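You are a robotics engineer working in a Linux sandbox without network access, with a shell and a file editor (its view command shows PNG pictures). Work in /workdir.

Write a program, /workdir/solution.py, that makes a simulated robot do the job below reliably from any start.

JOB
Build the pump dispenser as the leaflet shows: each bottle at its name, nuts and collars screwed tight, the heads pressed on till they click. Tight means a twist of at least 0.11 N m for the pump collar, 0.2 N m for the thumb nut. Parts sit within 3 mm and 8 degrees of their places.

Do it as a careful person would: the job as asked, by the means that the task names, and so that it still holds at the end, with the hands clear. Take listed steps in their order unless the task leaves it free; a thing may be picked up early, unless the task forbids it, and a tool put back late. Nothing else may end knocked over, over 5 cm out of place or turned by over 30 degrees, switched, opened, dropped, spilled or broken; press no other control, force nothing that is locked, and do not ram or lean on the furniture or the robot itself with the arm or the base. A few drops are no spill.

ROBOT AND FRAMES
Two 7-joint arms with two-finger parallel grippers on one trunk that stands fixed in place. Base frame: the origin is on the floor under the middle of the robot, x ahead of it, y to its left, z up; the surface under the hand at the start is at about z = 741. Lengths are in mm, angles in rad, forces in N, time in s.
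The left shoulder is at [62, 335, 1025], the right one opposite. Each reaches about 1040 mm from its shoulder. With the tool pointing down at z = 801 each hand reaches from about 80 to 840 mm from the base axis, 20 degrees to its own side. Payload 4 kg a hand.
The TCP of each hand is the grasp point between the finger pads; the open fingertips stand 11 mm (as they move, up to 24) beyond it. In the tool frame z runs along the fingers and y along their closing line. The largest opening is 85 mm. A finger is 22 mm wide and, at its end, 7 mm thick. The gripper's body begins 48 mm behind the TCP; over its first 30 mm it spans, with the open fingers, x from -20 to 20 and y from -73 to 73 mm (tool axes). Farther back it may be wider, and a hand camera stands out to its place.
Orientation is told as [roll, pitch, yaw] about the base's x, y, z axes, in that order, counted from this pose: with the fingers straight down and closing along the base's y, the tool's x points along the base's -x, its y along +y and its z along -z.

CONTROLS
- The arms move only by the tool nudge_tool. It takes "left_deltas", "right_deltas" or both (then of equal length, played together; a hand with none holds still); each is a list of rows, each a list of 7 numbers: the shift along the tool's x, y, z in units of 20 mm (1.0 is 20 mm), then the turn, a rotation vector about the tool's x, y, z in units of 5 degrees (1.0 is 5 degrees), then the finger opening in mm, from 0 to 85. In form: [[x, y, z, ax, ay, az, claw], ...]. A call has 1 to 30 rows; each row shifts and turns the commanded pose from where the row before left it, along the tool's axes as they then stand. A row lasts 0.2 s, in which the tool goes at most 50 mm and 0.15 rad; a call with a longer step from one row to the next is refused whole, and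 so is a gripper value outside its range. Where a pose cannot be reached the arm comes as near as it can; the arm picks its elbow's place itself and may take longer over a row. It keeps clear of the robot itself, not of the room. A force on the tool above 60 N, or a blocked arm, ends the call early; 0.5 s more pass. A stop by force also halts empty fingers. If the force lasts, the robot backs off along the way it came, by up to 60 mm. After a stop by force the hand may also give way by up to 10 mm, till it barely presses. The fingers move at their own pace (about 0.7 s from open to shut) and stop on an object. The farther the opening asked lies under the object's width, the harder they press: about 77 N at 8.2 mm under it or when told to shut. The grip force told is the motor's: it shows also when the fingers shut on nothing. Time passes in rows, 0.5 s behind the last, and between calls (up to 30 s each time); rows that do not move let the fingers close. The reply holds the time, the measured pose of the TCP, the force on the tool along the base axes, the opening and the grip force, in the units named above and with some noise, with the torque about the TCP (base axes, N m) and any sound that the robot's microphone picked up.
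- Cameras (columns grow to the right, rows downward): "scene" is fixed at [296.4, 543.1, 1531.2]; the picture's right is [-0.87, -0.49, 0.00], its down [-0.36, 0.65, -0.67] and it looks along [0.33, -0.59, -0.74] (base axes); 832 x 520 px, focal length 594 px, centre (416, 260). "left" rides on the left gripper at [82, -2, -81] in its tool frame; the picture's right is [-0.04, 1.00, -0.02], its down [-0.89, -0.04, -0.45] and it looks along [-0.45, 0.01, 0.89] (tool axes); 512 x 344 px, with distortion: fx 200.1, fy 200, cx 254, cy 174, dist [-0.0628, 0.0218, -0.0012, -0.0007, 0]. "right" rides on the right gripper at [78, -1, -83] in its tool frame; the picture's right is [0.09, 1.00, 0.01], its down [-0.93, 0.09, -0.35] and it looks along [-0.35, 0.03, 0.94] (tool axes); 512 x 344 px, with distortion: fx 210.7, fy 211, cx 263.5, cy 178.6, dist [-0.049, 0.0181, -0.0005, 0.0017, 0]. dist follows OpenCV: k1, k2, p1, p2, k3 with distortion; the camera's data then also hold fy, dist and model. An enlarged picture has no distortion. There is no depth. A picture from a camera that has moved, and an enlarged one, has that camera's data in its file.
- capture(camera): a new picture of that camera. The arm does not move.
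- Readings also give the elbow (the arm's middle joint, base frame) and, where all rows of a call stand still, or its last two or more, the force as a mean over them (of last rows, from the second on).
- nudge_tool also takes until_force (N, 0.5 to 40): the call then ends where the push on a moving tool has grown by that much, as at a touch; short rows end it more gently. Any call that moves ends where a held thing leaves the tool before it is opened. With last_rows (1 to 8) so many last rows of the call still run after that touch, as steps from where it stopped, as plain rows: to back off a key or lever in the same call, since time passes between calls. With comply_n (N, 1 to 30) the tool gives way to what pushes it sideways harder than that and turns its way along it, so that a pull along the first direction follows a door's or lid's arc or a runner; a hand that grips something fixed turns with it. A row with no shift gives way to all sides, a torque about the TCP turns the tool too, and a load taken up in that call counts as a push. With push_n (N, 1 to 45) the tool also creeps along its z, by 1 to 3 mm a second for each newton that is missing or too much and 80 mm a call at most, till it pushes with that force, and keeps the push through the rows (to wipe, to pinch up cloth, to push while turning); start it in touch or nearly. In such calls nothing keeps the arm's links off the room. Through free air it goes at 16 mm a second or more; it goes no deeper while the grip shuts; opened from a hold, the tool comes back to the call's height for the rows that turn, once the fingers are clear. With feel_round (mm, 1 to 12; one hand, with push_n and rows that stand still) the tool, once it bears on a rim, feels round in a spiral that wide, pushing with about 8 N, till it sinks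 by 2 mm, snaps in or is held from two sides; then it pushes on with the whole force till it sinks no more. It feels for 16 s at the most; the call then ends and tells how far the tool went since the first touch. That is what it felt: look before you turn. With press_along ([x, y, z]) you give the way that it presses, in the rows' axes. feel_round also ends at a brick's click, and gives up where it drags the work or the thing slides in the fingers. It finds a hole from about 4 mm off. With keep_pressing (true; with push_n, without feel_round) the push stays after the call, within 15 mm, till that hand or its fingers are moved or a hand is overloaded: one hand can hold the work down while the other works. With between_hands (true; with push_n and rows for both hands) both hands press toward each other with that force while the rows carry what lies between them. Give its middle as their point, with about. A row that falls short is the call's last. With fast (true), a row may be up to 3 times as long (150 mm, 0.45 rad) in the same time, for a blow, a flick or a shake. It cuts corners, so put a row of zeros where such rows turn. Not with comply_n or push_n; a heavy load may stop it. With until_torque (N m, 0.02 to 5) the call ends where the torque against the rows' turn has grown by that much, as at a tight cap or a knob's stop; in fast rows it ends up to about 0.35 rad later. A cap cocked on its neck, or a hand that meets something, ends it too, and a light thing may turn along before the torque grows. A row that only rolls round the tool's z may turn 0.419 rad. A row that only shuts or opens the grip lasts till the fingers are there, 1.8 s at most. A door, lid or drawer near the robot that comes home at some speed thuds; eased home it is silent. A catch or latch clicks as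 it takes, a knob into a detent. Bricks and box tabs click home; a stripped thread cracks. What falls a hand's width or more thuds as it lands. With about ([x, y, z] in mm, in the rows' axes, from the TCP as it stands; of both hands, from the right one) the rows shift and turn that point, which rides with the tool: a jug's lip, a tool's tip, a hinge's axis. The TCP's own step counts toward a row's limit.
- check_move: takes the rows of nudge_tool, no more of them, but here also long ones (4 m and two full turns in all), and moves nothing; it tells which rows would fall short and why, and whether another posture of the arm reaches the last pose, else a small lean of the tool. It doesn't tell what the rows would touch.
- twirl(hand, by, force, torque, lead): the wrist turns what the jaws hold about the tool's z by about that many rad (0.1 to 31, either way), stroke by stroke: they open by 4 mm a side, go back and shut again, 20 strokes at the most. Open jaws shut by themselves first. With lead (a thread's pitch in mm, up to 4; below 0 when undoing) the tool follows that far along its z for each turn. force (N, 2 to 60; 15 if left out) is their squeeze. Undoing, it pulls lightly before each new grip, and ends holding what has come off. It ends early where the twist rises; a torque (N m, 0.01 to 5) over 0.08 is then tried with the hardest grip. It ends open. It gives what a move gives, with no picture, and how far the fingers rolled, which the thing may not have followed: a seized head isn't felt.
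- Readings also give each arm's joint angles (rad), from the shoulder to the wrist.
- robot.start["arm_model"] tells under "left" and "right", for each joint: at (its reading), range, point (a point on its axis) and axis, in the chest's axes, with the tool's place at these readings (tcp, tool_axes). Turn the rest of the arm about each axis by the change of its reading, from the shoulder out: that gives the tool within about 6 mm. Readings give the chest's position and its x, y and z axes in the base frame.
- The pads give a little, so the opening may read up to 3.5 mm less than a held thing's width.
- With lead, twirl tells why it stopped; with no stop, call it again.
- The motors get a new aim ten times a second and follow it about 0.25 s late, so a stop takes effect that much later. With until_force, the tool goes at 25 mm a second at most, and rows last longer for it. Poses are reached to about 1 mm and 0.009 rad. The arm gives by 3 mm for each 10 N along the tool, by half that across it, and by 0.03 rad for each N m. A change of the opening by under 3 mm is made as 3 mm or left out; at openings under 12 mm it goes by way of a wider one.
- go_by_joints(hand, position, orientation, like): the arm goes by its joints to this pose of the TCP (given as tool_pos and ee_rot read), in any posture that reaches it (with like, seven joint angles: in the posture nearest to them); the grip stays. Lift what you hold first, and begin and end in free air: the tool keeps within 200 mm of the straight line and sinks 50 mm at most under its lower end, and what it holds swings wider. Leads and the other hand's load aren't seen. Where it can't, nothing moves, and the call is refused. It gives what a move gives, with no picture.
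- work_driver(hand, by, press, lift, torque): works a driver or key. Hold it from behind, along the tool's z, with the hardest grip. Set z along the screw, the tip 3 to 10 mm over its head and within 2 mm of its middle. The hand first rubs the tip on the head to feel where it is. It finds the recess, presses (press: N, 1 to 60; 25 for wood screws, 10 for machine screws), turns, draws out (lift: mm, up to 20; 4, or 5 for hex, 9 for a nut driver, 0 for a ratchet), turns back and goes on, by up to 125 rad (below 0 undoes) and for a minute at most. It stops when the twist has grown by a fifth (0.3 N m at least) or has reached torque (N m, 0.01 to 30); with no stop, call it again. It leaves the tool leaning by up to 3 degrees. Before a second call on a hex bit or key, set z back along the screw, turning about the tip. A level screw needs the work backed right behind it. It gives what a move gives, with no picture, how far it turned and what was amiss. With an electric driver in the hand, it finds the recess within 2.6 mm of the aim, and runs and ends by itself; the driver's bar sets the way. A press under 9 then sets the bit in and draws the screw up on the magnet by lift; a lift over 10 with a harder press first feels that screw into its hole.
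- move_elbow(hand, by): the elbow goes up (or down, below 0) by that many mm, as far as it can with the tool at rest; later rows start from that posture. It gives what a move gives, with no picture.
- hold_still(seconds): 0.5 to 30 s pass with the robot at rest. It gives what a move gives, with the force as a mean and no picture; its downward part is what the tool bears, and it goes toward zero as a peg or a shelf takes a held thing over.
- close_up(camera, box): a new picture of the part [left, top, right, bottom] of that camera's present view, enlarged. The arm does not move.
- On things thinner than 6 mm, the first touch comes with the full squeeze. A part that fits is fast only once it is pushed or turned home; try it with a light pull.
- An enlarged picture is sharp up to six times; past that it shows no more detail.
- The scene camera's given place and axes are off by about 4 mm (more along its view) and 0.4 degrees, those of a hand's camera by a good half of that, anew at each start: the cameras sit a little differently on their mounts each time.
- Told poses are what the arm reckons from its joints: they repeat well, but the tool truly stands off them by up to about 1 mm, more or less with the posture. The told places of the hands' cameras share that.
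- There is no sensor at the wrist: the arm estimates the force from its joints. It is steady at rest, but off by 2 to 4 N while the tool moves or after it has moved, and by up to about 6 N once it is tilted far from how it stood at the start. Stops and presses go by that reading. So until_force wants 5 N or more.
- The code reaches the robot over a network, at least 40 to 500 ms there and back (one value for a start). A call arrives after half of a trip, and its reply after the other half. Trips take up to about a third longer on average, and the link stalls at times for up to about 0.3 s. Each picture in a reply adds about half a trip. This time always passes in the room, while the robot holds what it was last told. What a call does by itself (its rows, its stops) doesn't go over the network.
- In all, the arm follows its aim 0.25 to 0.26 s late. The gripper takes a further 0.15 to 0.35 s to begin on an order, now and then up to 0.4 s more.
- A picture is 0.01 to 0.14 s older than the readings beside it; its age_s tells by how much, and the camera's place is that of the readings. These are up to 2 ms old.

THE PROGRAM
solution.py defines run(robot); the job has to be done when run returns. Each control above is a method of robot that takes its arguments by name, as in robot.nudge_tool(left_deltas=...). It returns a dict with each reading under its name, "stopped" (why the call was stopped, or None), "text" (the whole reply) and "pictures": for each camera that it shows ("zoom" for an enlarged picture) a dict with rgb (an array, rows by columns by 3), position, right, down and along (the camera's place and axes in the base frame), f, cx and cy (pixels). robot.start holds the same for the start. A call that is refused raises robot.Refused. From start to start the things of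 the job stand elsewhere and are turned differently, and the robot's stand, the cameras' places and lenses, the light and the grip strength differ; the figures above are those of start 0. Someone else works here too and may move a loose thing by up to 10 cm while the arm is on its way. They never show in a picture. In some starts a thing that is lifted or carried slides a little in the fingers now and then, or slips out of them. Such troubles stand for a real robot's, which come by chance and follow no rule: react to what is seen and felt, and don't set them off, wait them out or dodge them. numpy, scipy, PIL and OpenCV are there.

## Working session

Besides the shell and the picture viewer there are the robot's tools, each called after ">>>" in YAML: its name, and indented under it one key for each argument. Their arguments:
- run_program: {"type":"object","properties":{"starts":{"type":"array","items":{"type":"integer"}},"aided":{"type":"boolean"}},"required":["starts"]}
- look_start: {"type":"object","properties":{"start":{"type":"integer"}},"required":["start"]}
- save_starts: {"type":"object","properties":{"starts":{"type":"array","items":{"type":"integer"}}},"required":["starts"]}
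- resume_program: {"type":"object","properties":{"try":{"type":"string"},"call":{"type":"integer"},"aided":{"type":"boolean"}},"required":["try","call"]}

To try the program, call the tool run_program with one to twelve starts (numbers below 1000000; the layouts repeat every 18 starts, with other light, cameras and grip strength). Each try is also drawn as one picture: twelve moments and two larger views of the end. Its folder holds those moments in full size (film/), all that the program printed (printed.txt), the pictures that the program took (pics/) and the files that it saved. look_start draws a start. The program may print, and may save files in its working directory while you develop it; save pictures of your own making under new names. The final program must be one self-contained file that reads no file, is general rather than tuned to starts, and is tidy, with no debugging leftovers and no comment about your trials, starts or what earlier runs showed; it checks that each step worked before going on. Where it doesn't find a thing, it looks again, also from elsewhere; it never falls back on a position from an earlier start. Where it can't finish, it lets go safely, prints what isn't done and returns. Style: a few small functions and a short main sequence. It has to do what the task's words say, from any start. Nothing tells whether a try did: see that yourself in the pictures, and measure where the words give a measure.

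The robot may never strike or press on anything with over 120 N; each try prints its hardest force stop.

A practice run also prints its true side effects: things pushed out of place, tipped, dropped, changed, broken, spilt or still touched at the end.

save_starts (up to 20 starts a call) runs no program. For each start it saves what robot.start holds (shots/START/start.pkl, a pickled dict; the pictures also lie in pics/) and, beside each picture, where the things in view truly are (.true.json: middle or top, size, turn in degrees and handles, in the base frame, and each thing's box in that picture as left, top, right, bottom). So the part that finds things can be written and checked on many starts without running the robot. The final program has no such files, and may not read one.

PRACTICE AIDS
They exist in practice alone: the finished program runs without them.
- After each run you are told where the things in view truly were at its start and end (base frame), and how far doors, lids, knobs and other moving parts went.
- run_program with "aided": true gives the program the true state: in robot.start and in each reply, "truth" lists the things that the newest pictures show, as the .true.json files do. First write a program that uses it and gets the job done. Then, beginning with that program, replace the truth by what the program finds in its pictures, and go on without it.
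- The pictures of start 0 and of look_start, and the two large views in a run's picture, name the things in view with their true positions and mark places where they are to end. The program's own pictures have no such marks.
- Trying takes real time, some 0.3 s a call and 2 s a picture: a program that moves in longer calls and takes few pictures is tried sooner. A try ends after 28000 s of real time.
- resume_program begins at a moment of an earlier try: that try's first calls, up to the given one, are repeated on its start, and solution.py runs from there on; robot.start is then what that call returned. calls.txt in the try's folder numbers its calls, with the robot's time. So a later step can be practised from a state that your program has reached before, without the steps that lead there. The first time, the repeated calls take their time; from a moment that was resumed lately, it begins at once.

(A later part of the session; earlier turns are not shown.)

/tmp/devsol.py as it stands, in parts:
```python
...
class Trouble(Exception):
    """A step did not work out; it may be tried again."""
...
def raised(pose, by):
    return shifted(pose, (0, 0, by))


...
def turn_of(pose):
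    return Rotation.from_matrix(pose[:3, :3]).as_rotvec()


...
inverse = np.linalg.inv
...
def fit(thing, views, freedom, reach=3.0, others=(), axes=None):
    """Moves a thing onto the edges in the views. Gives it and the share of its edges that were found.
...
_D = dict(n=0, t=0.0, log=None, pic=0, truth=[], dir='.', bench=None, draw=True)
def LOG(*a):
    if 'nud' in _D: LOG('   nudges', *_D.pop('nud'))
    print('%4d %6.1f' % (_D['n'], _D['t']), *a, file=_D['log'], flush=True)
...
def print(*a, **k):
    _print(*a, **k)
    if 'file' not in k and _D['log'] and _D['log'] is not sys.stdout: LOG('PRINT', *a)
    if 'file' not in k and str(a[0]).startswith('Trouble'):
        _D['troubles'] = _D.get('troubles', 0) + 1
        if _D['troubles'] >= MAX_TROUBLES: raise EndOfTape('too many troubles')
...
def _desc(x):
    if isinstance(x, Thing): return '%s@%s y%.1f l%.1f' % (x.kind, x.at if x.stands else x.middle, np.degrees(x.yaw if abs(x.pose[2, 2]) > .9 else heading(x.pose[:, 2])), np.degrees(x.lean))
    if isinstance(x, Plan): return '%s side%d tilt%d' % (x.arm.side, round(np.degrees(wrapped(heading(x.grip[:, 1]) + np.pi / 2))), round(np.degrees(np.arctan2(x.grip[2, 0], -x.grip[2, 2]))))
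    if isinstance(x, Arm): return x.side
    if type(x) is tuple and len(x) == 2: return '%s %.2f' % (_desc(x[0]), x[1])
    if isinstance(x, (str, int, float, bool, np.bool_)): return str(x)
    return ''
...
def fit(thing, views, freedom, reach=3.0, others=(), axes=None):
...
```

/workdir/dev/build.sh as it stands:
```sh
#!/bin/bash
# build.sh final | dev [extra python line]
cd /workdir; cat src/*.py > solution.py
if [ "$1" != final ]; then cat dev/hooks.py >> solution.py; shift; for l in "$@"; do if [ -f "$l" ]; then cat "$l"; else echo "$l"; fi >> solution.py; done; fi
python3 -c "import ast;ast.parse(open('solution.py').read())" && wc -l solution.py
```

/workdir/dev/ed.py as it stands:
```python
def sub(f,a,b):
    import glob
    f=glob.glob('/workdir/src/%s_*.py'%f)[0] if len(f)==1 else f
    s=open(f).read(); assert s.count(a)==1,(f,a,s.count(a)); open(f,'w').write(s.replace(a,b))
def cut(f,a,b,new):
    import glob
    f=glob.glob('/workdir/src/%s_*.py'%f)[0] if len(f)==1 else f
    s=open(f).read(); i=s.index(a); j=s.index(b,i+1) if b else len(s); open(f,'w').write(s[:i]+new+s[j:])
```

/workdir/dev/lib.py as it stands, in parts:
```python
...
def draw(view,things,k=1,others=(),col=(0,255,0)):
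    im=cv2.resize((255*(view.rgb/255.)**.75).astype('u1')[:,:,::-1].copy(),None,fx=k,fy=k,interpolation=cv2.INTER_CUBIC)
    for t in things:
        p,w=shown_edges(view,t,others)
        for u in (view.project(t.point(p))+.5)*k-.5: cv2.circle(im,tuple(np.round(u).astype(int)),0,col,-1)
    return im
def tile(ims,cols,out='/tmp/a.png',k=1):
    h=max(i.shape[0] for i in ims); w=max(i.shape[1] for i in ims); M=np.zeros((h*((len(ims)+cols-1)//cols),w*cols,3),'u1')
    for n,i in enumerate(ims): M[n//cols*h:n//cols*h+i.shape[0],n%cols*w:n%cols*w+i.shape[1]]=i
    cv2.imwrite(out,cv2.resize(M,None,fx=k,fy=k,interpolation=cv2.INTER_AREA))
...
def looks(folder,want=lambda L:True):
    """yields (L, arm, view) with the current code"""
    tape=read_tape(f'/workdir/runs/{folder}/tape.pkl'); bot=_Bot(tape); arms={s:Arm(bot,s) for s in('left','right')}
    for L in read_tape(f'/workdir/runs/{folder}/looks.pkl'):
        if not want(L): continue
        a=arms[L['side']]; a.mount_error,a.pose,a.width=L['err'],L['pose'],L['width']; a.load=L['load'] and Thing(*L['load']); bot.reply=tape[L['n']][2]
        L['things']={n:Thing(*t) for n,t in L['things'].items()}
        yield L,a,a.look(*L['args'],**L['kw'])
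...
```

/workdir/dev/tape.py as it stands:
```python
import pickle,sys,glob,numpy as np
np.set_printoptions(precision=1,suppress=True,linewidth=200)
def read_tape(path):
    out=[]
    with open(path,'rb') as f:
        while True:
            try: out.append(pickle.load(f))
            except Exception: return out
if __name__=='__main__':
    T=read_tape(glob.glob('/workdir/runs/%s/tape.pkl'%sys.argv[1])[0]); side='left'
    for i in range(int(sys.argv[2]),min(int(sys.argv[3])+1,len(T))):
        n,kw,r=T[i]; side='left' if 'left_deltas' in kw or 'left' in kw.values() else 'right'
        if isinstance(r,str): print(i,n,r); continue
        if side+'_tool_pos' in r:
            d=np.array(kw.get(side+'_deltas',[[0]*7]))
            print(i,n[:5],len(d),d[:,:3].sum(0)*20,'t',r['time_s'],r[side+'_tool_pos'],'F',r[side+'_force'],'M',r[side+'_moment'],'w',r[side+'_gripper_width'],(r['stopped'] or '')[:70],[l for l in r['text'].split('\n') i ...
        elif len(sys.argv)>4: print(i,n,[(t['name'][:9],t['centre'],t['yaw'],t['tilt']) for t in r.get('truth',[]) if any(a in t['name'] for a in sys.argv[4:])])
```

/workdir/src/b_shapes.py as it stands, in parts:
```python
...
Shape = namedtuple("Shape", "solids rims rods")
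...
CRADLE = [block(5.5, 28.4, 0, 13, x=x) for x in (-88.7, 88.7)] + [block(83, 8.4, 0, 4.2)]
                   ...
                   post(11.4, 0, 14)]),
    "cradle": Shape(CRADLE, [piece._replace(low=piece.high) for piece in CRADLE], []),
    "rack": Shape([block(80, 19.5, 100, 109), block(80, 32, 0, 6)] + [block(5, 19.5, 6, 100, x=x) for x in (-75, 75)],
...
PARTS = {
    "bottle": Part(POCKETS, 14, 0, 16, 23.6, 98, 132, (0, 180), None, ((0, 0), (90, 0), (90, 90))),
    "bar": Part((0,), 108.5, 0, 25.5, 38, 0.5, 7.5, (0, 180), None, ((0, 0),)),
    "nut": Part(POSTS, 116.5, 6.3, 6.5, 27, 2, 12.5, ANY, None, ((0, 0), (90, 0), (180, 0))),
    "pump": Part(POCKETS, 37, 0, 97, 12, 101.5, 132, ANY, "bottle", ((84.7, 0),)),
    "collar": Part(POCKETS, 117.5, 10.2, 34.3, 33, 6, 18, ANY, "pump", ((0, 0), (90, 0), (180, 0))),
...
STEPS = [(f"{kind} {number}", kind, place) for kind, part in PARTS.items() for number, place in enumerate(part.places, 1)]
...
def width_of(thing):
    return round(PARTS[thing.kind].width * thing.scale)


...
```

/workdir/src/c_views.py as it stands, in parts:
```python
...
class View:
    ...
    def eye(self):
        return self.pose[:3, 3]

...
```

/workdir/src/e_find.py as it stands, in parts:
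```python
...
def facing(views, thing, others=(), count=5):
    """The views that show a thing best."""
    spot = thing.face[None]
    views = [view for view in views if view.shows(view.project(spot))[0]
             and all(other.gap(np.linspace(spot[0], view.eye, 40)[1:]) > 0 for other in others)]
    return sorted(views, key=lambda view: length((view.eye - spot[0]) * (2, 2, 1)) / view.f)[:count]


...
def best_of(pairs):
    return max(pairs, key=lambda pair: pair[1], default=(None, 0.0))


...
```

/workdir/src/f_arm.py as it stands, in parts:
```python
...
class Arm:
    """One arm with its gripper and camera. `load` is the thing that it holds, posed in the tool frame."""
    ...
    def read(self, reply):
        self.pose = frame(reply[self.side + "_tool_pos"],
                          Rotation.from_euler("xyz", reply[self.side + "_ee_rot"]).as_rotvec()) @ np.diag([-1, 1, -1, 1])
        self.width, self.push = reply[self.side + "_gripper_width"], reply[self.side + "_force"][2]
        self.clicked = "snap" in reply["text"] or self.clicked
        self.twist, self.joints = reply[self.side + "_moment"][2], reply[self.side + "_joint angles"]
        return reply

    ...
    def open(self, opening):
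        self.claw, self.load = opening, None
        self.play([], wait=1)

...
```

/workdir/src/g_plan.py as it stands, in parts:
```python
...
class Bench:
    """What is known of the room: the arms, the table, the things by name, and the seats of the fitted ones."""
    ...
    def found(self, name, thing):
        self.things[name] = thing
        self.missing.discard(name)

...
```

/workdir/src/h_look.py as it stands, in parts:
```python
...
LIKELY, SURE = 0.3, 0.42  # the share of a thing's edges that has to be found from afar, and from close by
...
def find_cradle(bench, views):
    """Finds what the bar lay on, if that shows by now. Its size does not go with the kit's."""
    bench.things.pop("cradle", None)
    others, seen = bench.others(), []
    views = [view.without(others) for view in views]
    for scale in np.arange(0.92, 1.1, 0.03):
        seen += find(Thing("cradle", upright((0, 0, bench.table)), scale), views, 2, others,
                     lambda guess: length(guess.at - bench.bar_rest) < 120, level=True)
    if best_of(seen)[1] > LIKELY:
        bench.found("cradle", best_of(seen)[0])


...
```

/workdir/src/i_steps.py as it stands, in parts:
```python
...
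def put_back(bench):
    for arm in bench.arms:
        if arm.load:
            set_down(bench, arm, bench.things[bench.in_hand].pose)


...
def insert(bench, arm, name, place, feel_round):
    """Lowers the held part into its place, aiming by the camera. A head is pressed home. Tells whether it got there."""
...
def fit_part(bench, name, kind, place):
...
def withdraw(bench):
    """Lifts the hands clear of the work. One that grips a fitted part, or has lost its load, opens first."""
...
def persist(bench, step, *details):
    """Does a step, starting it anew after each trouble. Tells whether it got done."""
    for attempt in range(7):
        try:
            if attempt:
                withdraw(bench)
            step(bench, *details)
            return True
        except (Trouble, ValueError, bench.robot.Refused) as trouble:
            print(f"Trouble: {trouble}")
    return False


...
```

>>> run_program:
  starts: [1011,1005]
  aided: true

```text
start 1011: the program ran to its end; ended at 2237 s after 923 calls; force stops 0; side effects: none; picture: runs/051_start1011/film.png
truly, at the start (base frame, mm): dispenser stand middle [720.0, -82.0, 804.0], turned -100.0 degrees; shampoo refill bottle middle [647.0, 239.0, 799.0], turned -68.0 degrees; dip tube pump middle [765.0, -317.0, 815.0], turned 87.0 degrees; conditioner refill bottle middle [741.0, 176.0, 799.0], turned 75.0 degrees; dip tube pump middle [766.0, -368.0, 815.0], turned 14.0 degrees; body wash refill bottle middle [816.0, 130.0, 799.0], turned 91.0 degrees; dip tube pump middle [767.0, -419.0, 815.0], turned -177.0 degrees; locking bar middle [532.0, 168.0, 751.0], turned -90.0 degrees; pump collar middle [680.0, 124.0, 747.0], turned -61.0 degrees; pump head middle [520.0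, -368.0, 744.0], turned -100.0 degrees; pump collar middle [680.0, -275.0, 747.0], turned -107.0 degrees; pump head middle [519.0, -314.0, 744.0], turned -72.0 degrees; pump collar middle [675.0, -406.0, 747.0], turned -95.0 degrees; pump head middle [642.0, 37.0, 744.0], turned 88.0 degrees; thumb nut middle [486.0, -113.0, 743.0], turned -84.0 degrees; thumb nut middle [581.0, -201.0, 743.0], turned -87.0 degrees
truly, at the end (base frame, mm): dispenser stand middle [674.0, -58.0, 804.0], turned -79.0 degrees; shampoo refill bottle middle [662.0, 4.0, 814.0], turned -79.0 degrees; dip tube pump middle [765.0, -317.0, 815.0], turned 87.0 degrees; conditioner refill bottle middle [674.0, -59.0, 814.0], turned 101.0 degrees; dip tube pump middle [766.0, -368.0, 815.0], turned 14.0 degrees; body wash refill bottle middle [687.0, -121.0, 814.0], turned 101.0 degrees; dip tube pump middle [767.0, -419.0, 815.0], turned -177.0 degrees; locking bar middle [675.0, -59.0, 856.0], turned -79.0 degrees; pump collar middle [680.0, 124.0, 747.0], turned -61.0 degrees; pump head middle [520.0, -368.0, 744.0], turned -100.0 degrees; pump collar middle [680.0, -275.0, 747.0], turned -107.0 degrees; pump head middle [519.0, -314.0, 744.0], turned -72.0 degrees; pump collar middle [675.0, -406.0, 747.0], turned -95.0 degrees; pump head middle [397.0, 134.0, 745.0], turned -177.0 degrees; thumb nut middle [486.0, -113.0, 743.0], turned -84.0 degrees; thumb nut middle [581.0, -201.0, 743.0], turned -87.0 degrees

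start 1005: the program ran to its end; ended at 2422 s after 953 calls; force stops 0; side effects: none; picture: runs/051_start1005/film.png
truly, at the start (base frame, mm): dispenser stand middle [716.0, -114.0, 799.0], turned -123.0 degrees; shampoo refill bottle middle [838.0, 254.0, 795.0], turned -137.0 degrees; dip tube pump middle [752.0, -370.0, 808.0], turned 170.0 degrees; conditioner refill bottle middle [831.0, 55.0, 795.0], turned -85.0 degrees; dip tube pump middle [748.0, -414.0, 808.0], turned 28.0 degrees; body wash refill bottle middle [738.0, 237.0, 795.0], turned -73.0 degrees; dip tube pump middle [744.0, -458.0, 808.0], turned 99.0 degrees; locking bar middle [504.0, 84.0, 755.0], turned -130.0 degrees; pump collar middle [543.0, -165.0, 749.0], turned -107.0 degrees; pump head middle [556.0, -286.0, 747.0], turned -126.0 degrees; pump collar middle [692.0, 54.0, 749.0], turned -97.0 degrees; pump head middle [752.0, -297.0, 747.0], turned -169.0 degrees; pump collar middle [694.0, -317.0, 749.0], turned -94.0 degrees; pump head middle [654.0, -442.0, 747.0], turned -120.0 degrees; thumb nut middle [469.0, -272.0, 746.0], turned -152.0 degrees; thumb nut middle [713.0, 125.0, 746.0], turned -143.0 degrees
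truly, at the end (base frame, mm): dispenser stand middle [636.0, -91.0, 799.0], turned -99.0 degrees; shampoo refill bottle middle [645.0, -37.0, 808.0], turned -99.0 degrees; dip tube pump middle [752.0, -370.0, 808.0], turned 170.0 degrees; conditioner refill bottle middle [636.0, -91.0, 808.0], turned -100.0 degrees; dip tube pump middle [748.0, -414.0, 808.0], turned 28.0 degrees; body wash refill bottle middle [627.0, -146.0, 808.0], turned -100.0 degrees; dip tube pump middle [744.0, -458.0, 808.0], turned 99.0 degrees; locking bar middle [636.0, -91.0, 844.0], turned -99.0 degrees; pump collar middle [543.0, -165.0, 749.0], turned -107.0 degrees; pump head middle [420.0, 3.0, 747.0], turned -156.0 degrees; pump collar middle [692.0, 54.0, 749.0], turned -97.0 degrees; pump head middle [752.0, -297.0, 747.0], turned -169.0 degrees; pump collar middle [694.0, -317.0, 749.0], turned -94.0 degrees; pump head middle [654.0, -442.0, 747.0], turned -120.0 degrees; thumb nut middle [469.0, -272.0, 746.0], turned -152.0 degrees; thumb nut middle [713.0, 125.0, 746.0], turned -143.0 degrees
```

```bash
cd /workdir; for d in 051_start1011 051_start1005; do echo $d; grep -E "CASE|DONE|GAVE|Trouble|RAKE|END|TRACK| ! .*(stopped|reach)" runs/$d/log.txt | sed -E 's/ yaw .*believed.*own frame//; s/^ *([0-9]+) +[0-9.]+/\1/' | cut -c1-110 | tr '\n' ';' | sed 's/DONE \([0-9]\);/DONE \1\n/g'; echo; done
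```

```text
051_start1011
165 DONE 0
170 CASE dropped tilt 85 [-54.7  76.9 -85.1];207 TRACK_DOWN head 1;232 CASE set down lean 20 tilt 0 [-0.7 -0.6 -5.5];244 DONE 0
249 CASE dropped tilt 180 [121.7 136.2 -91.9];266 CASE set down lean 85 tilt 85 [  9.  -10.9  -4.8];284 CASE set down lean 20 tilt 0 [ 0.2 -0.3 -5.3];295 DONE 0
300 CASE dropped tilt 180 [  1.   -6.4 -99.7];338 TRACK_DOWN head 1;393 CASE set down lean 85 tilt 85 [  8.9 -11.8  -3.4];412 CASE set down lean 20 tilt 0 [ 1.4 -2.1 -4.6];423 DONE 0
425    ! nudge_tool stopped in row 1 (right hand): the held thing left the tool; the commanded pose is now the;425 Trouble the head is no longer held;467 TRACK_DOWN head 1;497 CASE set down lean 85 tilt 86 [ -8.2 -12.6  -8.8];515 CASE set down lean 20 tilt 0 [-0.1 -1.4 -5.1];526 DONE 1
531 CASE dropped tilt 0 [  89.8   36.6 -103.4];540 DONE 0
545 CASE dropped tilt 180 [  16.8   30.7 -106.8];583 TRACK_DOWN head 1;607 CASE set down lean 85 tilt 85 [  9.  -11.5  -3.6];625 CASE set down lean 20 tilt 0 [ 0.1 -1.4 -5.1];639 DONE 0
644 CASE dropped tilt 180 [ -68.4 -101.5  -93.4];660 CASE set down lean 85 tilt 85 [  8.9 -12.   -2.8];679 CASE set down lean 20 tilt 0 [-0.8  0.7 -5.8];688 DONE 0
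693 CASE dropped tilt 180 [-59.  -67.1 -80. ];732 TRACK_DOWN head 1;760    ! nudge_tool stopped in row 10 (left hand): the held thing left the tool; the commanded pose is now the;760 Trouble the head is no longer held;805 TRACK_DOWN head 1;835 CASE set down lean 85 tilt 85 [  8.8 -11.7  -4.8];854 CASE set down lean 20 tilt 0 [ 0.1 -2.3 -4.9];865 DONE 1
870 CASE dropped tilt 180 [ 29.9  18.3 -77.1];888 CASE set down lean 85 tilt 85 [  8.7 -12.4  -3.6];906 CASE set down lean 20 tilt 0 [ 1.8 -2.9 -4.3];916 DONE 0
921 CASE dropped tilt 85 [ 75.9 132.4 -73.5];923 END real 2017;
051_start1005
148 DONE 0
153 CASE dropped tilt 86 [ 78.7 128.8 -85.7];190 TRACK_DOWN head 1;221 CASE set down lean 20 tilt 0 [-0.6 -0.  -2.6];231 DONE 0
236 CASE dropped tilt 86 [ 50.5  35.6 -76.5];273 TRACK_DOWN head 1;280 RAKE_OUT head 1;283 Trouble the head 1 lay where no hand could take it;321 TRACK_DOWN head 1;338 DONE 1
343 CASE dropped tilt 180 [ 23.7 -14.2 -84.6];380 TRACK_DOWN head 1;404 CASE set down lean 85 tilt 86 [ -6.1 -10.3  -6.9];421 CASE set down lean 20 tilt 0 [ 0.8 -0.3 -2.6];433 DONE 0
438 CASE dropped tilt 0 [-11.3  97.5 -89.6];449 DONE 0
454 CASE dropped tilt 0 [ 172.5 -159.  -105.3];465 DONE 0
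470 CASE dropped tilt 180 [ -4.8 121.2 -86.5];488 CASE set down lean 85 tilt 86 [  6.4 -10.   -5.3];509 CASE set down lean 20 tilt 0 [-0.9  0.3 -2.8];512 Trouble the head 1 is not where it was;551 TRACK_DOWN head 1;570 DONE 1
575 CASE dropped tilt 180 [-119.4  -36.4  -96.3];612 TRACK_DOWN head 1;637 CASE set down lean 85 tilt 180 [-4.  -1.4 25. ];640 Trouble the head 1 is not where it was;678 TRACK_DOWN head 1;689    ! nudge_tool None ['left hand out of reach, approached as far as the arm can: row 3 (row 3: joint 4, 6 ;689 Trouble the fingers met something on their way to the head 1;707 CASE set down lean 85 tilt 86 [  6.3 -10.1  -5.3];725 CASE set down lean 20 tilt 0 [ 0.6 -1.3 -2. ];737 DONE 2
742 CASE dropped tilt 180 [-110.    10.3 -102.1];759 CASE set down lean 85 tilt 86 [-6.7 -8.7 -5. ];760    ! nudge_tool None ['left hand out of reach, approached as far as the arm can: row 15 (row 15: joint 5, ;761    ! nudge_tool None ['left hand out of reach, approached as far as the arm can: row 1 (row 1: joint 5, 7 ;764 Trouble the head 1 is not where it was;802 TRACK_DOWN head 1;827 CASE set down lean 20 tilt 0 [ 1.7  0.7 -3.1];837 DONE 1
842 CASE dropped tilt 83 [-10.4 -93.  -98. ];879 TRACK_DOWN head 1;886 RAKE_OUT head 1;889 Trouble the head 1 lay where no hand could take it;927 TRACK_DOWN head 1;944 Trouble the fingers met something on their way to the head 1;950 Trouble the fingers met something on their way to the head 1;950 GAVE UP;953 END real 2053;
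```

```bash
cd /workdir; for r in "509 513" "684 692" "742 765" "933 950"; do set -- $r; awk -v a=$1 -v b=$2 '$1>=a && $1<=b' runs/051_start1005/log.txt | grep -v "see head.*share 0.[0-2].$" | cut -c1-230 | tail -14; echo; done; python3 - <<'EOF'
import sys; sys.path.insert(0,'/workdir/dev')
from tape import read_tape
t=read_tape('/workdir/runs/051_start1005/tape.pkl')
for i in list(range(686,691))+list(range(752,764)):
    n,k,r=t[i]
    if 'left_joint angles' in r: print(i,n,len(k.get('left_deltas',[])),r['left_tool_pos'],r['left_ee_rot'],r['left_joint angles'])
EOF
```

```text
 509 1223.6 CASE set down lean 20 tilt 0 yaw 71.0 at [ 456.3 -102.3  739.6] believed head@[ 457.8 -101.2  741.9] y60.2 l20.0 off in own frame [-0.9  0.3 -2.8]
 509 1223.6 PICK_UP head 1 right side60 tilt-7
 512 1234.2 TRUTH pump head [404.0, -140.0, 747.0] yaw 53.0 tilt 0
 512 1234.2 Trouble the head 1 is not where it was
 512 1234.2 WITHDRAW
 513 1236.3 SURVEY left

 684 1693.7    suspects 24s head@[ 449.8 -113.8  745.7] y35.6 l180.0 0.52 | head@[ 449.7 -113.8  745.7] y35.4 l180.0 0.51 | head@[439.6 -95.7 749.3] y35.4 l77.3 0.32 |
 684 1693.7 PICK_UP head 1 left side165 tilt-120
 687 1727.5    see head@[ 449.8 -113.1  745.7] y44.1 l180.0 moved [-0.   0.7  0. ] 8.5 share 0.63
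 689 1730.5    ! nudge_tool None ['left hand out of reach, approached as far as the arm can: row 3 (row 3: joint 4, 6 at its end (1 is at the sho']
 689 1730.5    feel False off [ 0.1 -0.2 22.5] push 0.3
 689 1730.5 Trouble the fingers met something on their way to the head 1
 689 1730.5 WITHDRAW
 690 1732.2 PICK_UP head 1 left side-15 tilt142
 692 1738.7    see head@[ 449.8 -112.   745.7] y38.0 l180.0 moved [-0.   1.1  0. ] -6.1 share 0.71

 748 1843.0    shut 20.7 at [ 392.4 -196.   762.3] roll -2.7
 751 1846.1 SET_DOWN left
 754 1855.6    hand head shift [0.1 0.1 0. ] turn [-0.   0.  -3.2] share 0.55
 754 1855.6       true in tool [  0.  -10.2   6.1] yaw -2 tilt 85
 756 1859.2    feel False off [-0.1  0.   3.5] push 6.4
 759 1862.4 CASE set down lean 85 tilt 86 yaw 13.0 at [467.4 -88.9 739.6] believed head@[ 460.  -100.   749.4] y-94.1 l85.0 off in own frame [-6.7 -8.7 -5. ]
 759 1862.4 PICK_UP head 1 left side-150 tilt82
 760 1866.7    ! nudge_tool None ['left hand out of reach, approached as far as the arm can: row 15 (row 15: joint 5, 7 at its end (1 is at the s']
 760 1866.7    ! UNFOLD left [-0.389, 0.216, -0.213, 1.841, 3.06, -1.124, 3.061]
 761 1867.6    ! nudge_tool None ['left hand out of reach, approached as far as the arm can: row 1 (row 1: joint 5, 7 at its end (1 is at the sho']
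 764 1884.1    see head@[ 460.  -105.8  749.4] y-86.6 l85.6 moved [-1.  -5.8  0.1] 7.3 share 0.35
 764 1884.1 Trouble the head 1 is not where it was
 764 1884.1 WITHDRAW
 765 1886.0 SURVEY left

 940 2362.9    suspects 35s head@[425.1  -7.4 738.3] y-154.5 l0.0 0.63 | head@[425.1  -7.4 738.3] y-154.6 l0.0 0.62 | head@[432.1   5.1 749.7] y-131.3 l75.7 0.43 |
 940 2362.9 PICK_UP head 1 left side60 tilt7
 942 2396.3    see head@[425.1  -6.9 738.3] y-155.6 l0.0 moved [0.  0.5 0. ] -1.1 share 0.72
 944 2400.4    feel True off [0.7 0.1 9.5] push 2.2
 944 2400.4 Trouble the fingers met something on their way to the head 1
 944 2400.4 WITHDRAW
 945 2401.9 PICK_UP head 1 right side-120 tilt0
 948 2411.7    see head@[425.5  -8.4 738.3] y-155.3 l0.0 moved [ 0.4 -1.5  0. ] 0.4 share 0.83
 950 2415.7    feel True off [1.5 0.  9.9] push -0.3
 950 2415.7 Trouble the fingers met something on their way to the head 1
 950 2415.7 GAVE UP
 950 2415.7 PARK
 950 2415.7 WITHDRAW

686 nudge_tool 25 [415.6, -150.8, 804.9] [-0.019, 1.044, -2.281] [1.415, 1.473, 0.543, 0.49, 0.337, 1.784, -2.082]
688 nudge_tool 3 [441.3, -128.1, 792.3] [0.003, 1.049, -2.108] [1.264, 1.62, 0.559, 0.133, 0.309, 2.023, -2.08]
689 nudge_tool 8 [441.0, -128.1, 784.7] [0.004, 1.051, -2.108] [1.255, 1.644, 0.559, 0.098, 0.309, 2.037, -2.082]
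690 nudge_tool 5 [430.8, -116.7, 823.9] [0.004, 1.049, -2.108] [1.344, 1.457, 0.548, 0.464, 0.314, 1.876, -2.117]
752 nudge_tool 30 [453.1, -96.9, 812.8] [-0.213, -0.553, -1.007] [0.265, 0.815, -0.536, 1.847, 2.847, -0.141, 0.782]
753 nudge_tool 10 [461.7, -82.7, 783.7] [0.0, -0.604, -1.641] [0.18, 0.927, -0.543, 1.738, 2.735, -0.319, 1.541]
755 nudge_tool 3 [461.5, -82.4, 783.2] [-0.006, -0.61, -1.639] [0.173, 0.934, -0.55, 1.738, 2.733, -0.321, 1.546]
756 nudge_tool 6 [461.6, -82.2, 765.8] [0.002, -0.612, -1.642] [0.188, 0.963, -0.522, 1.744, 2.625, -0.291, 1.67]
757 nudge_tool 1 [461.3, -81.9, 765.8] [0.002, -0.614, -1.642] [0.187, 0.963, -0.524, 1.747, 2.625, -0.29, 1.672]
758 nudge_tool 4 [461.4, -81.9, 797.8] [-0.007, -0.609, -1.636] [0.208, 0.883, -0.489, 1.737, 2.616, -0.37, 1.627]
760 nudge_tool 19 [412.8, 368.6, 983.3] [0.115, -0.047, -2.847] [-0.389, 0.216, -0.213, 1.841, 3.06, -1.124, 3.061]
761 nudge_tool 4 [412.7, 368.8, 983.2] [0.113, -0.049, -2.847] [-0.389, 0.218, -0.213, 1.841, 3.06, -1.124, 3.061]
762 go_by_joints 0 [399.8, 480.5, 1030.2] [0.0, -0.002, 3.14] [-0.379, 0.175, 0.049, 1.717, -0.009, 1.251, 0.431]
763 nudge_tool 23 [457.1, -74.7, 813.7] [-0.262, -0.038, 1.537] [0.742, 0.794, -0.291, 1.55, 0.637, 0.787, 0.223]
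```

```bash
cd /workdir && grep "find cradle" runs/051_start1005/log.txt | tail -14 | cut -c1-120; cat > /tmp/c.py <<'EOF'
exec(open('/workdir/dev/lib.py').read())
ims=[]
for L,a,v in looks('051_start1005',lambda L:L['n'] in (942,948,764,884,886,280)):
    c=L['things'].get('cradle'); print(L['n'],c and (c.at,c.scale,np.degrees(c.yaw))); ims.append(draw(v,[t for n,t in L['things'].items() if n in('cradle','head 1')]))
tile(ims,3)
EOF
python3 /tmp/c.py
```

```text
 879 2148.5    find cradle@[511.9  95.4 738.3] y49.6 l0.0 0.59 |
 879 2148.5    find cradle@[510.2  93.2 738.3] y49.6 l0.0 0.61 |
 879 2148.5    find cradle@[509.5  90.2 738.3] y48.7 l0.0 0.55 |
 879 2148.5    find cradle@[507.8  88.1 738.3] y49.4 l0.0 0.66 |
 879 2148.5    find cradle@[506.1  86.  738.3] y49.6 l0.0 0.70 |
 879 2148.5    find cradle@[504.4  83.9 738.3] y49.6 l0.0 0.68 |
 879 2148.5    find cradle@[510.6  91.  738.3] y49.6 l0.0 0.59 |
 927 2297.5    find cradle@[534.8 -12.8 738.3] y137.2 l0.0 0.11 |
 927 2297.5    find cradle@[510.3  93.3 738.3] y49.3 l0.0 0.60 |
 927 2297.5    find cradle@[509.8  90.3 738.3] y50.1 l0.0 0.58 |
 927 2297.5    find cradle@[507.6  88.3 738.3] y49.5 l0.0 0.67 |
 927 2297.5    find cradle@[505.7  86.  738.3] y49.5 l0.0 0.76 |
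 927 2297.5    find cradle@[504.1  83.9 738.3] y49.5 l0.0 0.75 |
 927 2297.5    find cradle@[509.8  90.6 738.3] y49.5 l0.0 0.68 |
280 (array([504.3,  84.1, 738.3]), np.float64(1.0700000000000003), np.float64(49.43445216556497))
764 (array([504. ,  83.8, 738.3]), np.float64(1.04), np.float64(49.42636957484669))
886 (array([506.1,  86. , 738.3]), np.float64(1.04), np.float64(49.584407465336454))
942 (array([505.7,  86. , 738.3]), np.float64(1.04), np.float64(49.456274518364275))
948 (array([505.7,  86. , 738.3]), np.float64(1.04), np.float64(49.456274518364275))
```

View /tmp/a.png

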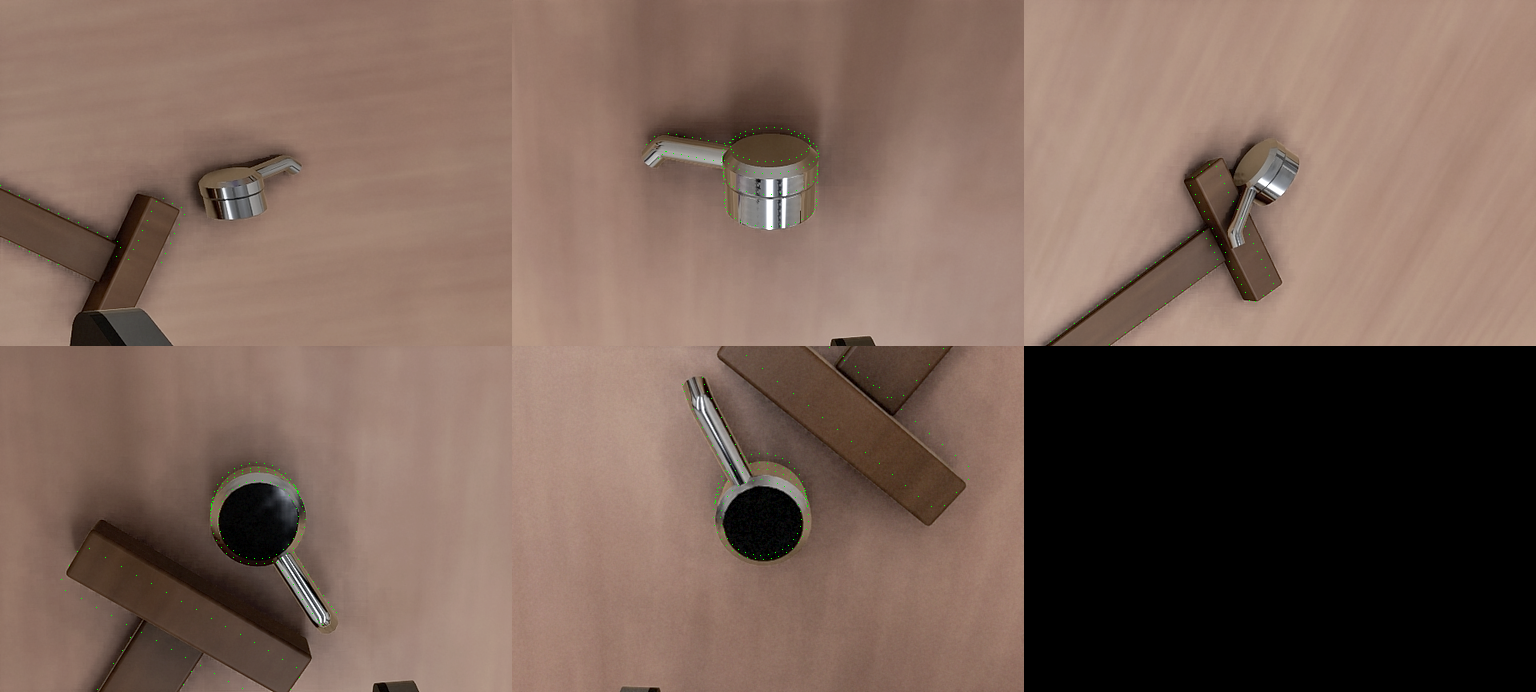

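```bash
cd /workdir && python3 - <<'EOF'
exec(open('dev/ed.py').read())
sub('b','''    "cradle": Shape(CRADLE, [piece._replace(low=piece.high) for piece in CRADLE], []),''','''    "cradle": Shape([piece._replace(half_x=piece.half_x + 3, half_y=piece.half_y + 2) for piece in CRADLE],
                    [piece._replace(low=piece.high) for piece in CRADLE], []),''')
sub('h','''    if best_of(seen)[1] > LIKELY:
        bench.found("cradle", best_of(seen)[0])
''','''    cradle, share = best_of(seen)
    if share > LIKELY:
        bench.found("cradle", fit(cradle, facing(views, cradle), (3, 3, 0, 0, 0, 2, 2), 2, others)[0])
''')
sub('h','np.arange(0.92, 1.1, 0.03)','np.arange(0.91, 1.1, 0.02)')
sub('i','for attempt in range(7):','for attempt in range(10):')
EOF
cat > dev/x_drop.py <<'EOF'
# dev only: let each part fall once on its way, and leave the threads loose
MAX_TROUBLES = 999
DROP = set(PARTS)
_rng = None
_dropped = set()
_insert = insert
def insert(bench, arm, name, place, feel_round):
    if name not in _dropped and (name in DROP or name.split()[0] in DROP): _dropped.add(name); _D['drop'] = arm
    return _insert(bench, arm, name, place, feel_round)
_play = Arm.play
def _play2(s, poses, wait=0, **k):
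    if _D.get('drop') is s:
        del _D['drop']; n = min(max(0, int(min(_rng.uniform(.1, 1.1), 1) * len(poses)) - 2), 25); load = s.load
        steps = [inverse(a) @ b for a, b in zip([s.pose] + poses, poses)] + [np.eye(4)] * 4
        rows = [np.r_[t[:3, 3] / 20, np.degrees(turn_of(t)) / 5, 0 if i < n else width_of(load) + 8].tolist() for i, t in enumerate(steps)][:n + 3]
        s.read(s.robot.nudge_tool(**{s.side + '_deltas': rows})); LOG('DROP %d/%d' % (n, len(poses)), _desc(s.held))
        s.load, s.claw = None, width_of(load) + 8; _play(s, [], 2)
        _play(s, [raised(s.pose, 12), raised(s.pose, 25)]); s.claw = 0; _play(s, [], 1); s.load = load
        raise Trouble('dropped on purpose')
    return _play(s, poses, wait, **k)
Arm.play = _play2
def screw_down(bench, name, place): pass
def _run(robot):
    global _rng
    _rng = np.random.default_rng(int(robot.start['left_tool_pos'][0] * 10))
    bench = Bench(robot); persist(bench, take_stock); persist(bench, draw_stand_near)
    for name, kind, place in STEPS:
        base = PARTS[kind].base
        if base and name.replace(kind, base) not in bench.seats: continue
        unseen = 0
        for attempt in range(6):
            try:
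                if attempt: withdraw(bench)
                fit_part(bench, name, kind, place); LOG('DONE', name); break
            except (Trouble, ValueError, robot.Refused) as e:
                LOG('Trouble', e)
                unseen += 'not to be seen' in str(e)
            if attempt == 5 or unseen == 2:
                LOG('GAVE UP', name); withdraw(bench); put_back(bench)
                for n in list(bench.missing): bench.found(n, bench.things[n])
                break
    persist(bench, park)
EOF
dev/build.sh dev dev/x_drop.py; cp -r src /tmp/src_052
```

```text
1985 solution.py
```

>>> run_program:
  starts: [1000,1001]
  aided: true

```text
start 1000: the program ran to its end; ended at 5476 s after 1866 calls; force stops 0; side effects: none; picture: runs/052_start1000/film.png
truly, at the start (base frame, mm): dispenser stand middle [721.0, -41.0, 797.0], turned -93.0 degrees; shampoo refill bottle middle [737.0, 167.0, 793.0], turned -72.0 degrees; dip tube pump middle [747.0, -260.0, 806.0], turned 174.0 degrees; conditioner refill bottle middle [649.0, 376.0, 793.0], turned -118.0 degrees; dip tube pump middle [745.0, -305.0, 806.0], turned -70.0 degrees; body wash refill bottle middle [803.0, 266.0, 793.0], turned -52.0 degrees; dip tube pump middle [743.0, -350.0, 806.0], turned 136.0 degrees; locking bar middle [459.0, 182.0, 747.0], turned 105.0 degrees; pump collar middle [670.0, -198.0, 746.0], turned -101.0 degrees; pump head middle [550.0, -77.0, 744.0], turned -110.0 degrees; pump collar middle [640.0, -257.0, 746.0], turned -101.0 degrees; pump head middle [552.0, -270.0, 744.0], turned -69.0 degrees; pump collar middle [682.0, -362.0, 746.0], turned -108.0 degrees; pump head middle [629.0, 181.0, 744.0], turned 79.0 degrees; thumb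 nut middle [627.0, -208.0, 743.0], turned -62.0 degrees; thumb nut middle [590.0, 290.0, 743.0], turned -103.0 degrees
truly, at the end (base frame, mm): dispenser stand middle [682.0, -33.0, 797.0], turned -87.0 degrees; shampoo refill bottle middle [680.0, 24.0, 806.0], turned 93.0 degrees; dip tube pump middle [685.0, -89.0, 829.0], turned 81.0 degrees; conditioner refill bottle middle [682.0, -34.0, 806.0], turned 93.0 degrees; dip tube pump middle [682.0, -34.0, 829.0], turned 73.0 degrees; body wash refill bottle middle [685.0, -89.0, 806.0], turned -87.0 degrees; dip tube pump middle [594.0, -22.0, 744.0], turned -8.0 degrees; locking bar middle [554.0, -4.0, 740.0], turned 113.0 degrees; pump collar middle [669.0, -193.0, 746.0], turned -100.0 degrees; pump head middle [546.0, -78.0, 744.0], turned -111.0 degrees; pump head middle [674.0, -89.0, 888.0], turned -88.0 degrees; pump collar middle [685.0, -89.0, 866.0], turned 37.0 degrees; pump head middle [629.0, 181.0, 744.0], turned 79.0 degrees; thumb nut middle [687.0, -142.0, 860.0], turned -153.0 degrees; thumb nut middle [677.0, 76.0, 860.0], turned -126.0 degrees; bar rest middle [481.0, 187.0, 742.0], turned -109.0 degrees

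start 1001: the program ran to its end; ended at 3365 s after 1277 calls; force stops 0; side effects: none; picture: runs/052_start1001/film.png
truly, at the start (base frame, mm): dispenser stand middle [700.0, 56.0, 804.0], turned -88.0 degrees; shampoo refill bottle middle [725.0, 357.0, 799.0], turned 120.0 degrees; dip tube pump middle [774.0, -195.0, 815.0], turned -27.0 degrees; conditioner refill bottle middle [634.0, 257.0, 799.0], turned 122.0 degrees; dip tube pump middle [776.0, -245.0, 815.0], turned 101.0 degrees; body wash refill bottle middle [730.0, 456.0, 799.0], turned -68.0 degrees; dip tube pump middle [779.0, -296.0, 815.0], turned 116.0 degrees; locking bar middle [480.0, 104.0, 751.0], turned -76.0 degrees; pump collar middle [654.0, -136.0, 747.0], turned -82.0 degrees; pump head middle [499.0, -141.0, 744.0], turned -46.0 degrees; pump collar middle [693.0, -216.0, 747.0], turned -58.0 degrees; pump head middle [655.0, 352.0, 744.0], turned -109.0 degrees; pump collar middle [685.0, -331.0, 747.0], turned -101.0 degrees; pump head middle [591.0, -156.0, 744.0], turned -76.0 degrees; thumb nut middle [571.0, 295.0, 743.0], turned -101.0 degrees; thumb nut middle [479.0, -245.0, 743.0], turned -103.0 degrees
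truly, at the end (base frame, mm): dispenser stand middle [677.0, 48.0, 804.0], turned -100.0 degrees; shampoo refill bottle middle [689.0, 111.0, 814.0], turned -100.0 degrees; dip tube pump middle [689.0, 112.0, 840.0], turned 99.0 degrees; conditioner refill bottle middle [678.0, 47.0, 814.0], turned -100.0 degrees; dip tube pump middle [677.0, 47.0, 840.0], turned 124.0 degrees; body wash refill bottle middle [666.0, -14.0, 814.0], turned 80.0 degrees; dip tube pump middle [666.0, -114.0, 753.0], turned 64.0 degrees; locking bar middle [678.0, 47.0, 856.0], turned -100.0 degrees; pump collar middle [861.0, -135.0, 753.0], turned 92.0 degrees; pump head middle [665.0, 50.0, 906.0], turned -105.0 degrees; pump collar middle [678.0, 47.0, 882.0], turned 5.0 degrees; pump head middle [655.0, 352.0, 744.0], turned -109.0 degrees; pump collar middle [685.0, -331.0, 747.0], turned -101.0 degrees; pump head middle [555.0, -207.0, 744.0], turned -110.0 degrees; thumb nut middle [700.0, 169.0, 873.0], turned 26.0 degrees; thumb nut middle [655.0, -73.0, 873.0], turned -17.0 degrees
```

```bash
cd /workdir; ls runs | tail -8; grep -E "DROP|TRUTH|DONE|GAVE|Trouble|RAKE|END" runs/052_start1000/log.txt | cut -c1-220
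```

```text
049_start1005
049_start1011
050_start1002
050_start1011
051_start1005
051_start1011
052_start1000
052_start1001
  68  161.6 DROP 7/14 bottle@[587.9  25.7 800.8] y-87.4 l0.4
  71  165.1 Trouble dropped on purpose
  75  172.7 TRUTH shampoo refill bottle [621.0, 45.0, 772.0] yaw -78.0 tilt 69
 155  389.2 Trouble the bottle 1 is not where it was
 221  566.3 DONE bottle 1
 232  586.3 DROP 16/19 bottle@[679.9 -29.9 775.9] y-87.2 l0.1
 235  589.9 Trouble dropped on purpose
 239  597.7 TRUTH conditioner refill bottle [766.0, -26.0, 760.0] yaw -83.0 tilt 100
 280  704.2 RAKE_OUT bottle 2
 283  742.2 Trouble the bottle 2 lay where no hand could take it
 287  753.6 TRUTH conditioner refill bottle [766.0, 21.0, 760.0] yaw -87.0 tilt 100
 383  989.8 DONE bottle 2
 394 1014.0 DROP 15/22 bottle@[682.3 -87.6 864.8] y-87.4 l0.3
 397 1017.4 Trouble dropped on purpose
 401 1024.6 TRUTH body wash refill bottle [679.0, -108.0, 821.0] yaw -91.0 tilt 0
 461 1187.1 DONE bottle 3
 472 1205.6 DROP 7/10 bar@[582.  -69.8 873.5] y92.6 l0.3
 475 1209.3 Trouble dropped on purpose
 480 1221.2 TRUTH locking bar [594.0, -55.0, 740.0] yaw 90.0 tilt 0
 521 1329.5 RAKE_OUT bar 1
 524 1367.7 Trouble the bar 1 lay where no hand could take it
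 528 1378.9 TRUTH locking bar [596.0, -7.0, 740.0] yaw 90.0 tilt 0
 572 1501.9 RAKE_OUT bar 1
 575 1534.0 Trouble the bar 1 lay where no hand could take it
 622 1662.2 RAKE_OUT bar 1
 628 1711.0 Trouble the bar 1 lay where no hand could take it
 673 1829.5 RAKE_OUT bar 1
 677 1871.8 Trouble the bar 1 lay where no hand could take it
 722 1991.6 RAKE_OUT bar 1
 726 2034.8 Trouble the bar 1 lay where no hand could take it
 726 2034.8 GAVE UP bar 1
 738 2057.2 DROP 1/8 nut@[622.5 178.2 821.3] y-15.5 l0.1
 741 2060.7 Trouble dropped on purpose
 745 2068.5 TRUTH thumb nut [607.0, 245.0, 743.0] yaw -114.0 tilt 0
 804 2218.6 DONE nut 1
 816 2241.5 DROP 3/5 nut@[ 656.6 -151.8  870. ] y2.3 l0.2
 819 2244.9 Trouble dropped on purpose
 824 2256.7 TRUTH thumb nut [507.0, -194.0, 743.0] yaw -93.0 tilt 180
 918 2470.1 DONE nut 2
 929 2489.1 DROP 9/15 pump@[651.2   6.5 900.3] y107.8 l0.2
 932 2492.5 Trouble dropped on purpose
 937 2504.7 TRUTH dip tube pump [626.0, -22.0, 744.0] yaw 22.0 tilt 85
 986 2661.2 RAKE_OUT pump 1
 989 2706.7 Trouble the pump 1 lay where no hand could take it
1042 2873.2 RAKE_OUT pump 1
1046 2919.1 Trouble the pump 1 lay where no hand could take it
1098 3081.6 RAKE_OUT pump 1
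1102 3128.3 Trouble the pump 1 lay where no hand could take it
1155 3293.3 RAKE_OUT pump 1
1159 3339.1 Trouble the pump 1 lay where no hand could take it
1163 3350.9 TRUTH locking bar [554.0, -3.0, 740.0] yaw 113.0 tilt 0
1222 3556.2 RAKE_OUT pump 1
1226 3601.3 Trouble the pump 1 lay where no hand could take it
1226 3601.3 GAVE UP pump 1
1237 3621.9 DROP 3/14 pump@[ 710.8 -208.6  898.5] y-166.2 l0.3
1240 3625.3 Trouble dropped on purpose
1245 3637.0 TRUTH dip tube pump [629.0, -222.0, 744.0] yaw -102.0 tilt 85
1308 3809.2 Trouble the pump 2 is not where it was
1346 3880.2 DONE pump 2
1355 3928.0 DROP 12/14 pump@[654.2 -97.7 875.7] y2.7 l0.3
1358 3931.5 Trouble dropped on purpose
1363 3943.3 TRUTH dip tube pump [584.0, -11.0, 744.0] yaw -165.0 tilt 85
1363 3943.3 TRUTH dip tube pump [613.0, -67.0, 747.0] yaw 154.0 tilt 89
1433 4158.7 DONE pump 3
1445 4182.8 DROP 12/14 collar@[655.3 -50.2 900.7] y33.0 l0.2
1448 4186.3 Trouble dropped on purpose
1453 4198.6 TRUTH dip tube pump [594.0, -22.0, 744.0] yaw -8.0 tilt 85
1453 4198.6 TRUTH pump collar [-25.0, -163.0, 61.0] yaw 167.0 tilt 90
1531 4485.6 Trouble not to be seen: collar 2
1591 4699.4 Trouble not to be seen: collar 2
1591 4699.4 GAVE UP collar 2
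1601 4736.7 DROP 8/16 collar@[ 661.  -164.   899.8] y12.9 l0.4
1604 4740.3 Trouble dropped on purpose
1609 4751.8 TRUTH pump collar [662.0, -292.0, 746.0] yaw 48.0 tilt 180
1760 5187.2 DONE collar 3
1770 5203.0 DROP 0/9 head@[ 596.7 -199.2  808.4] y-75.0 l0.4
1773 5206.6 Trouble dropped on purpose
1778 5218.0 TRUTH pump head [580.0, -212.0, 744.0] yaw -70.0 tilt 0
1863 5469.5 DONE head 3
1866 5476.2 END real 5776
```

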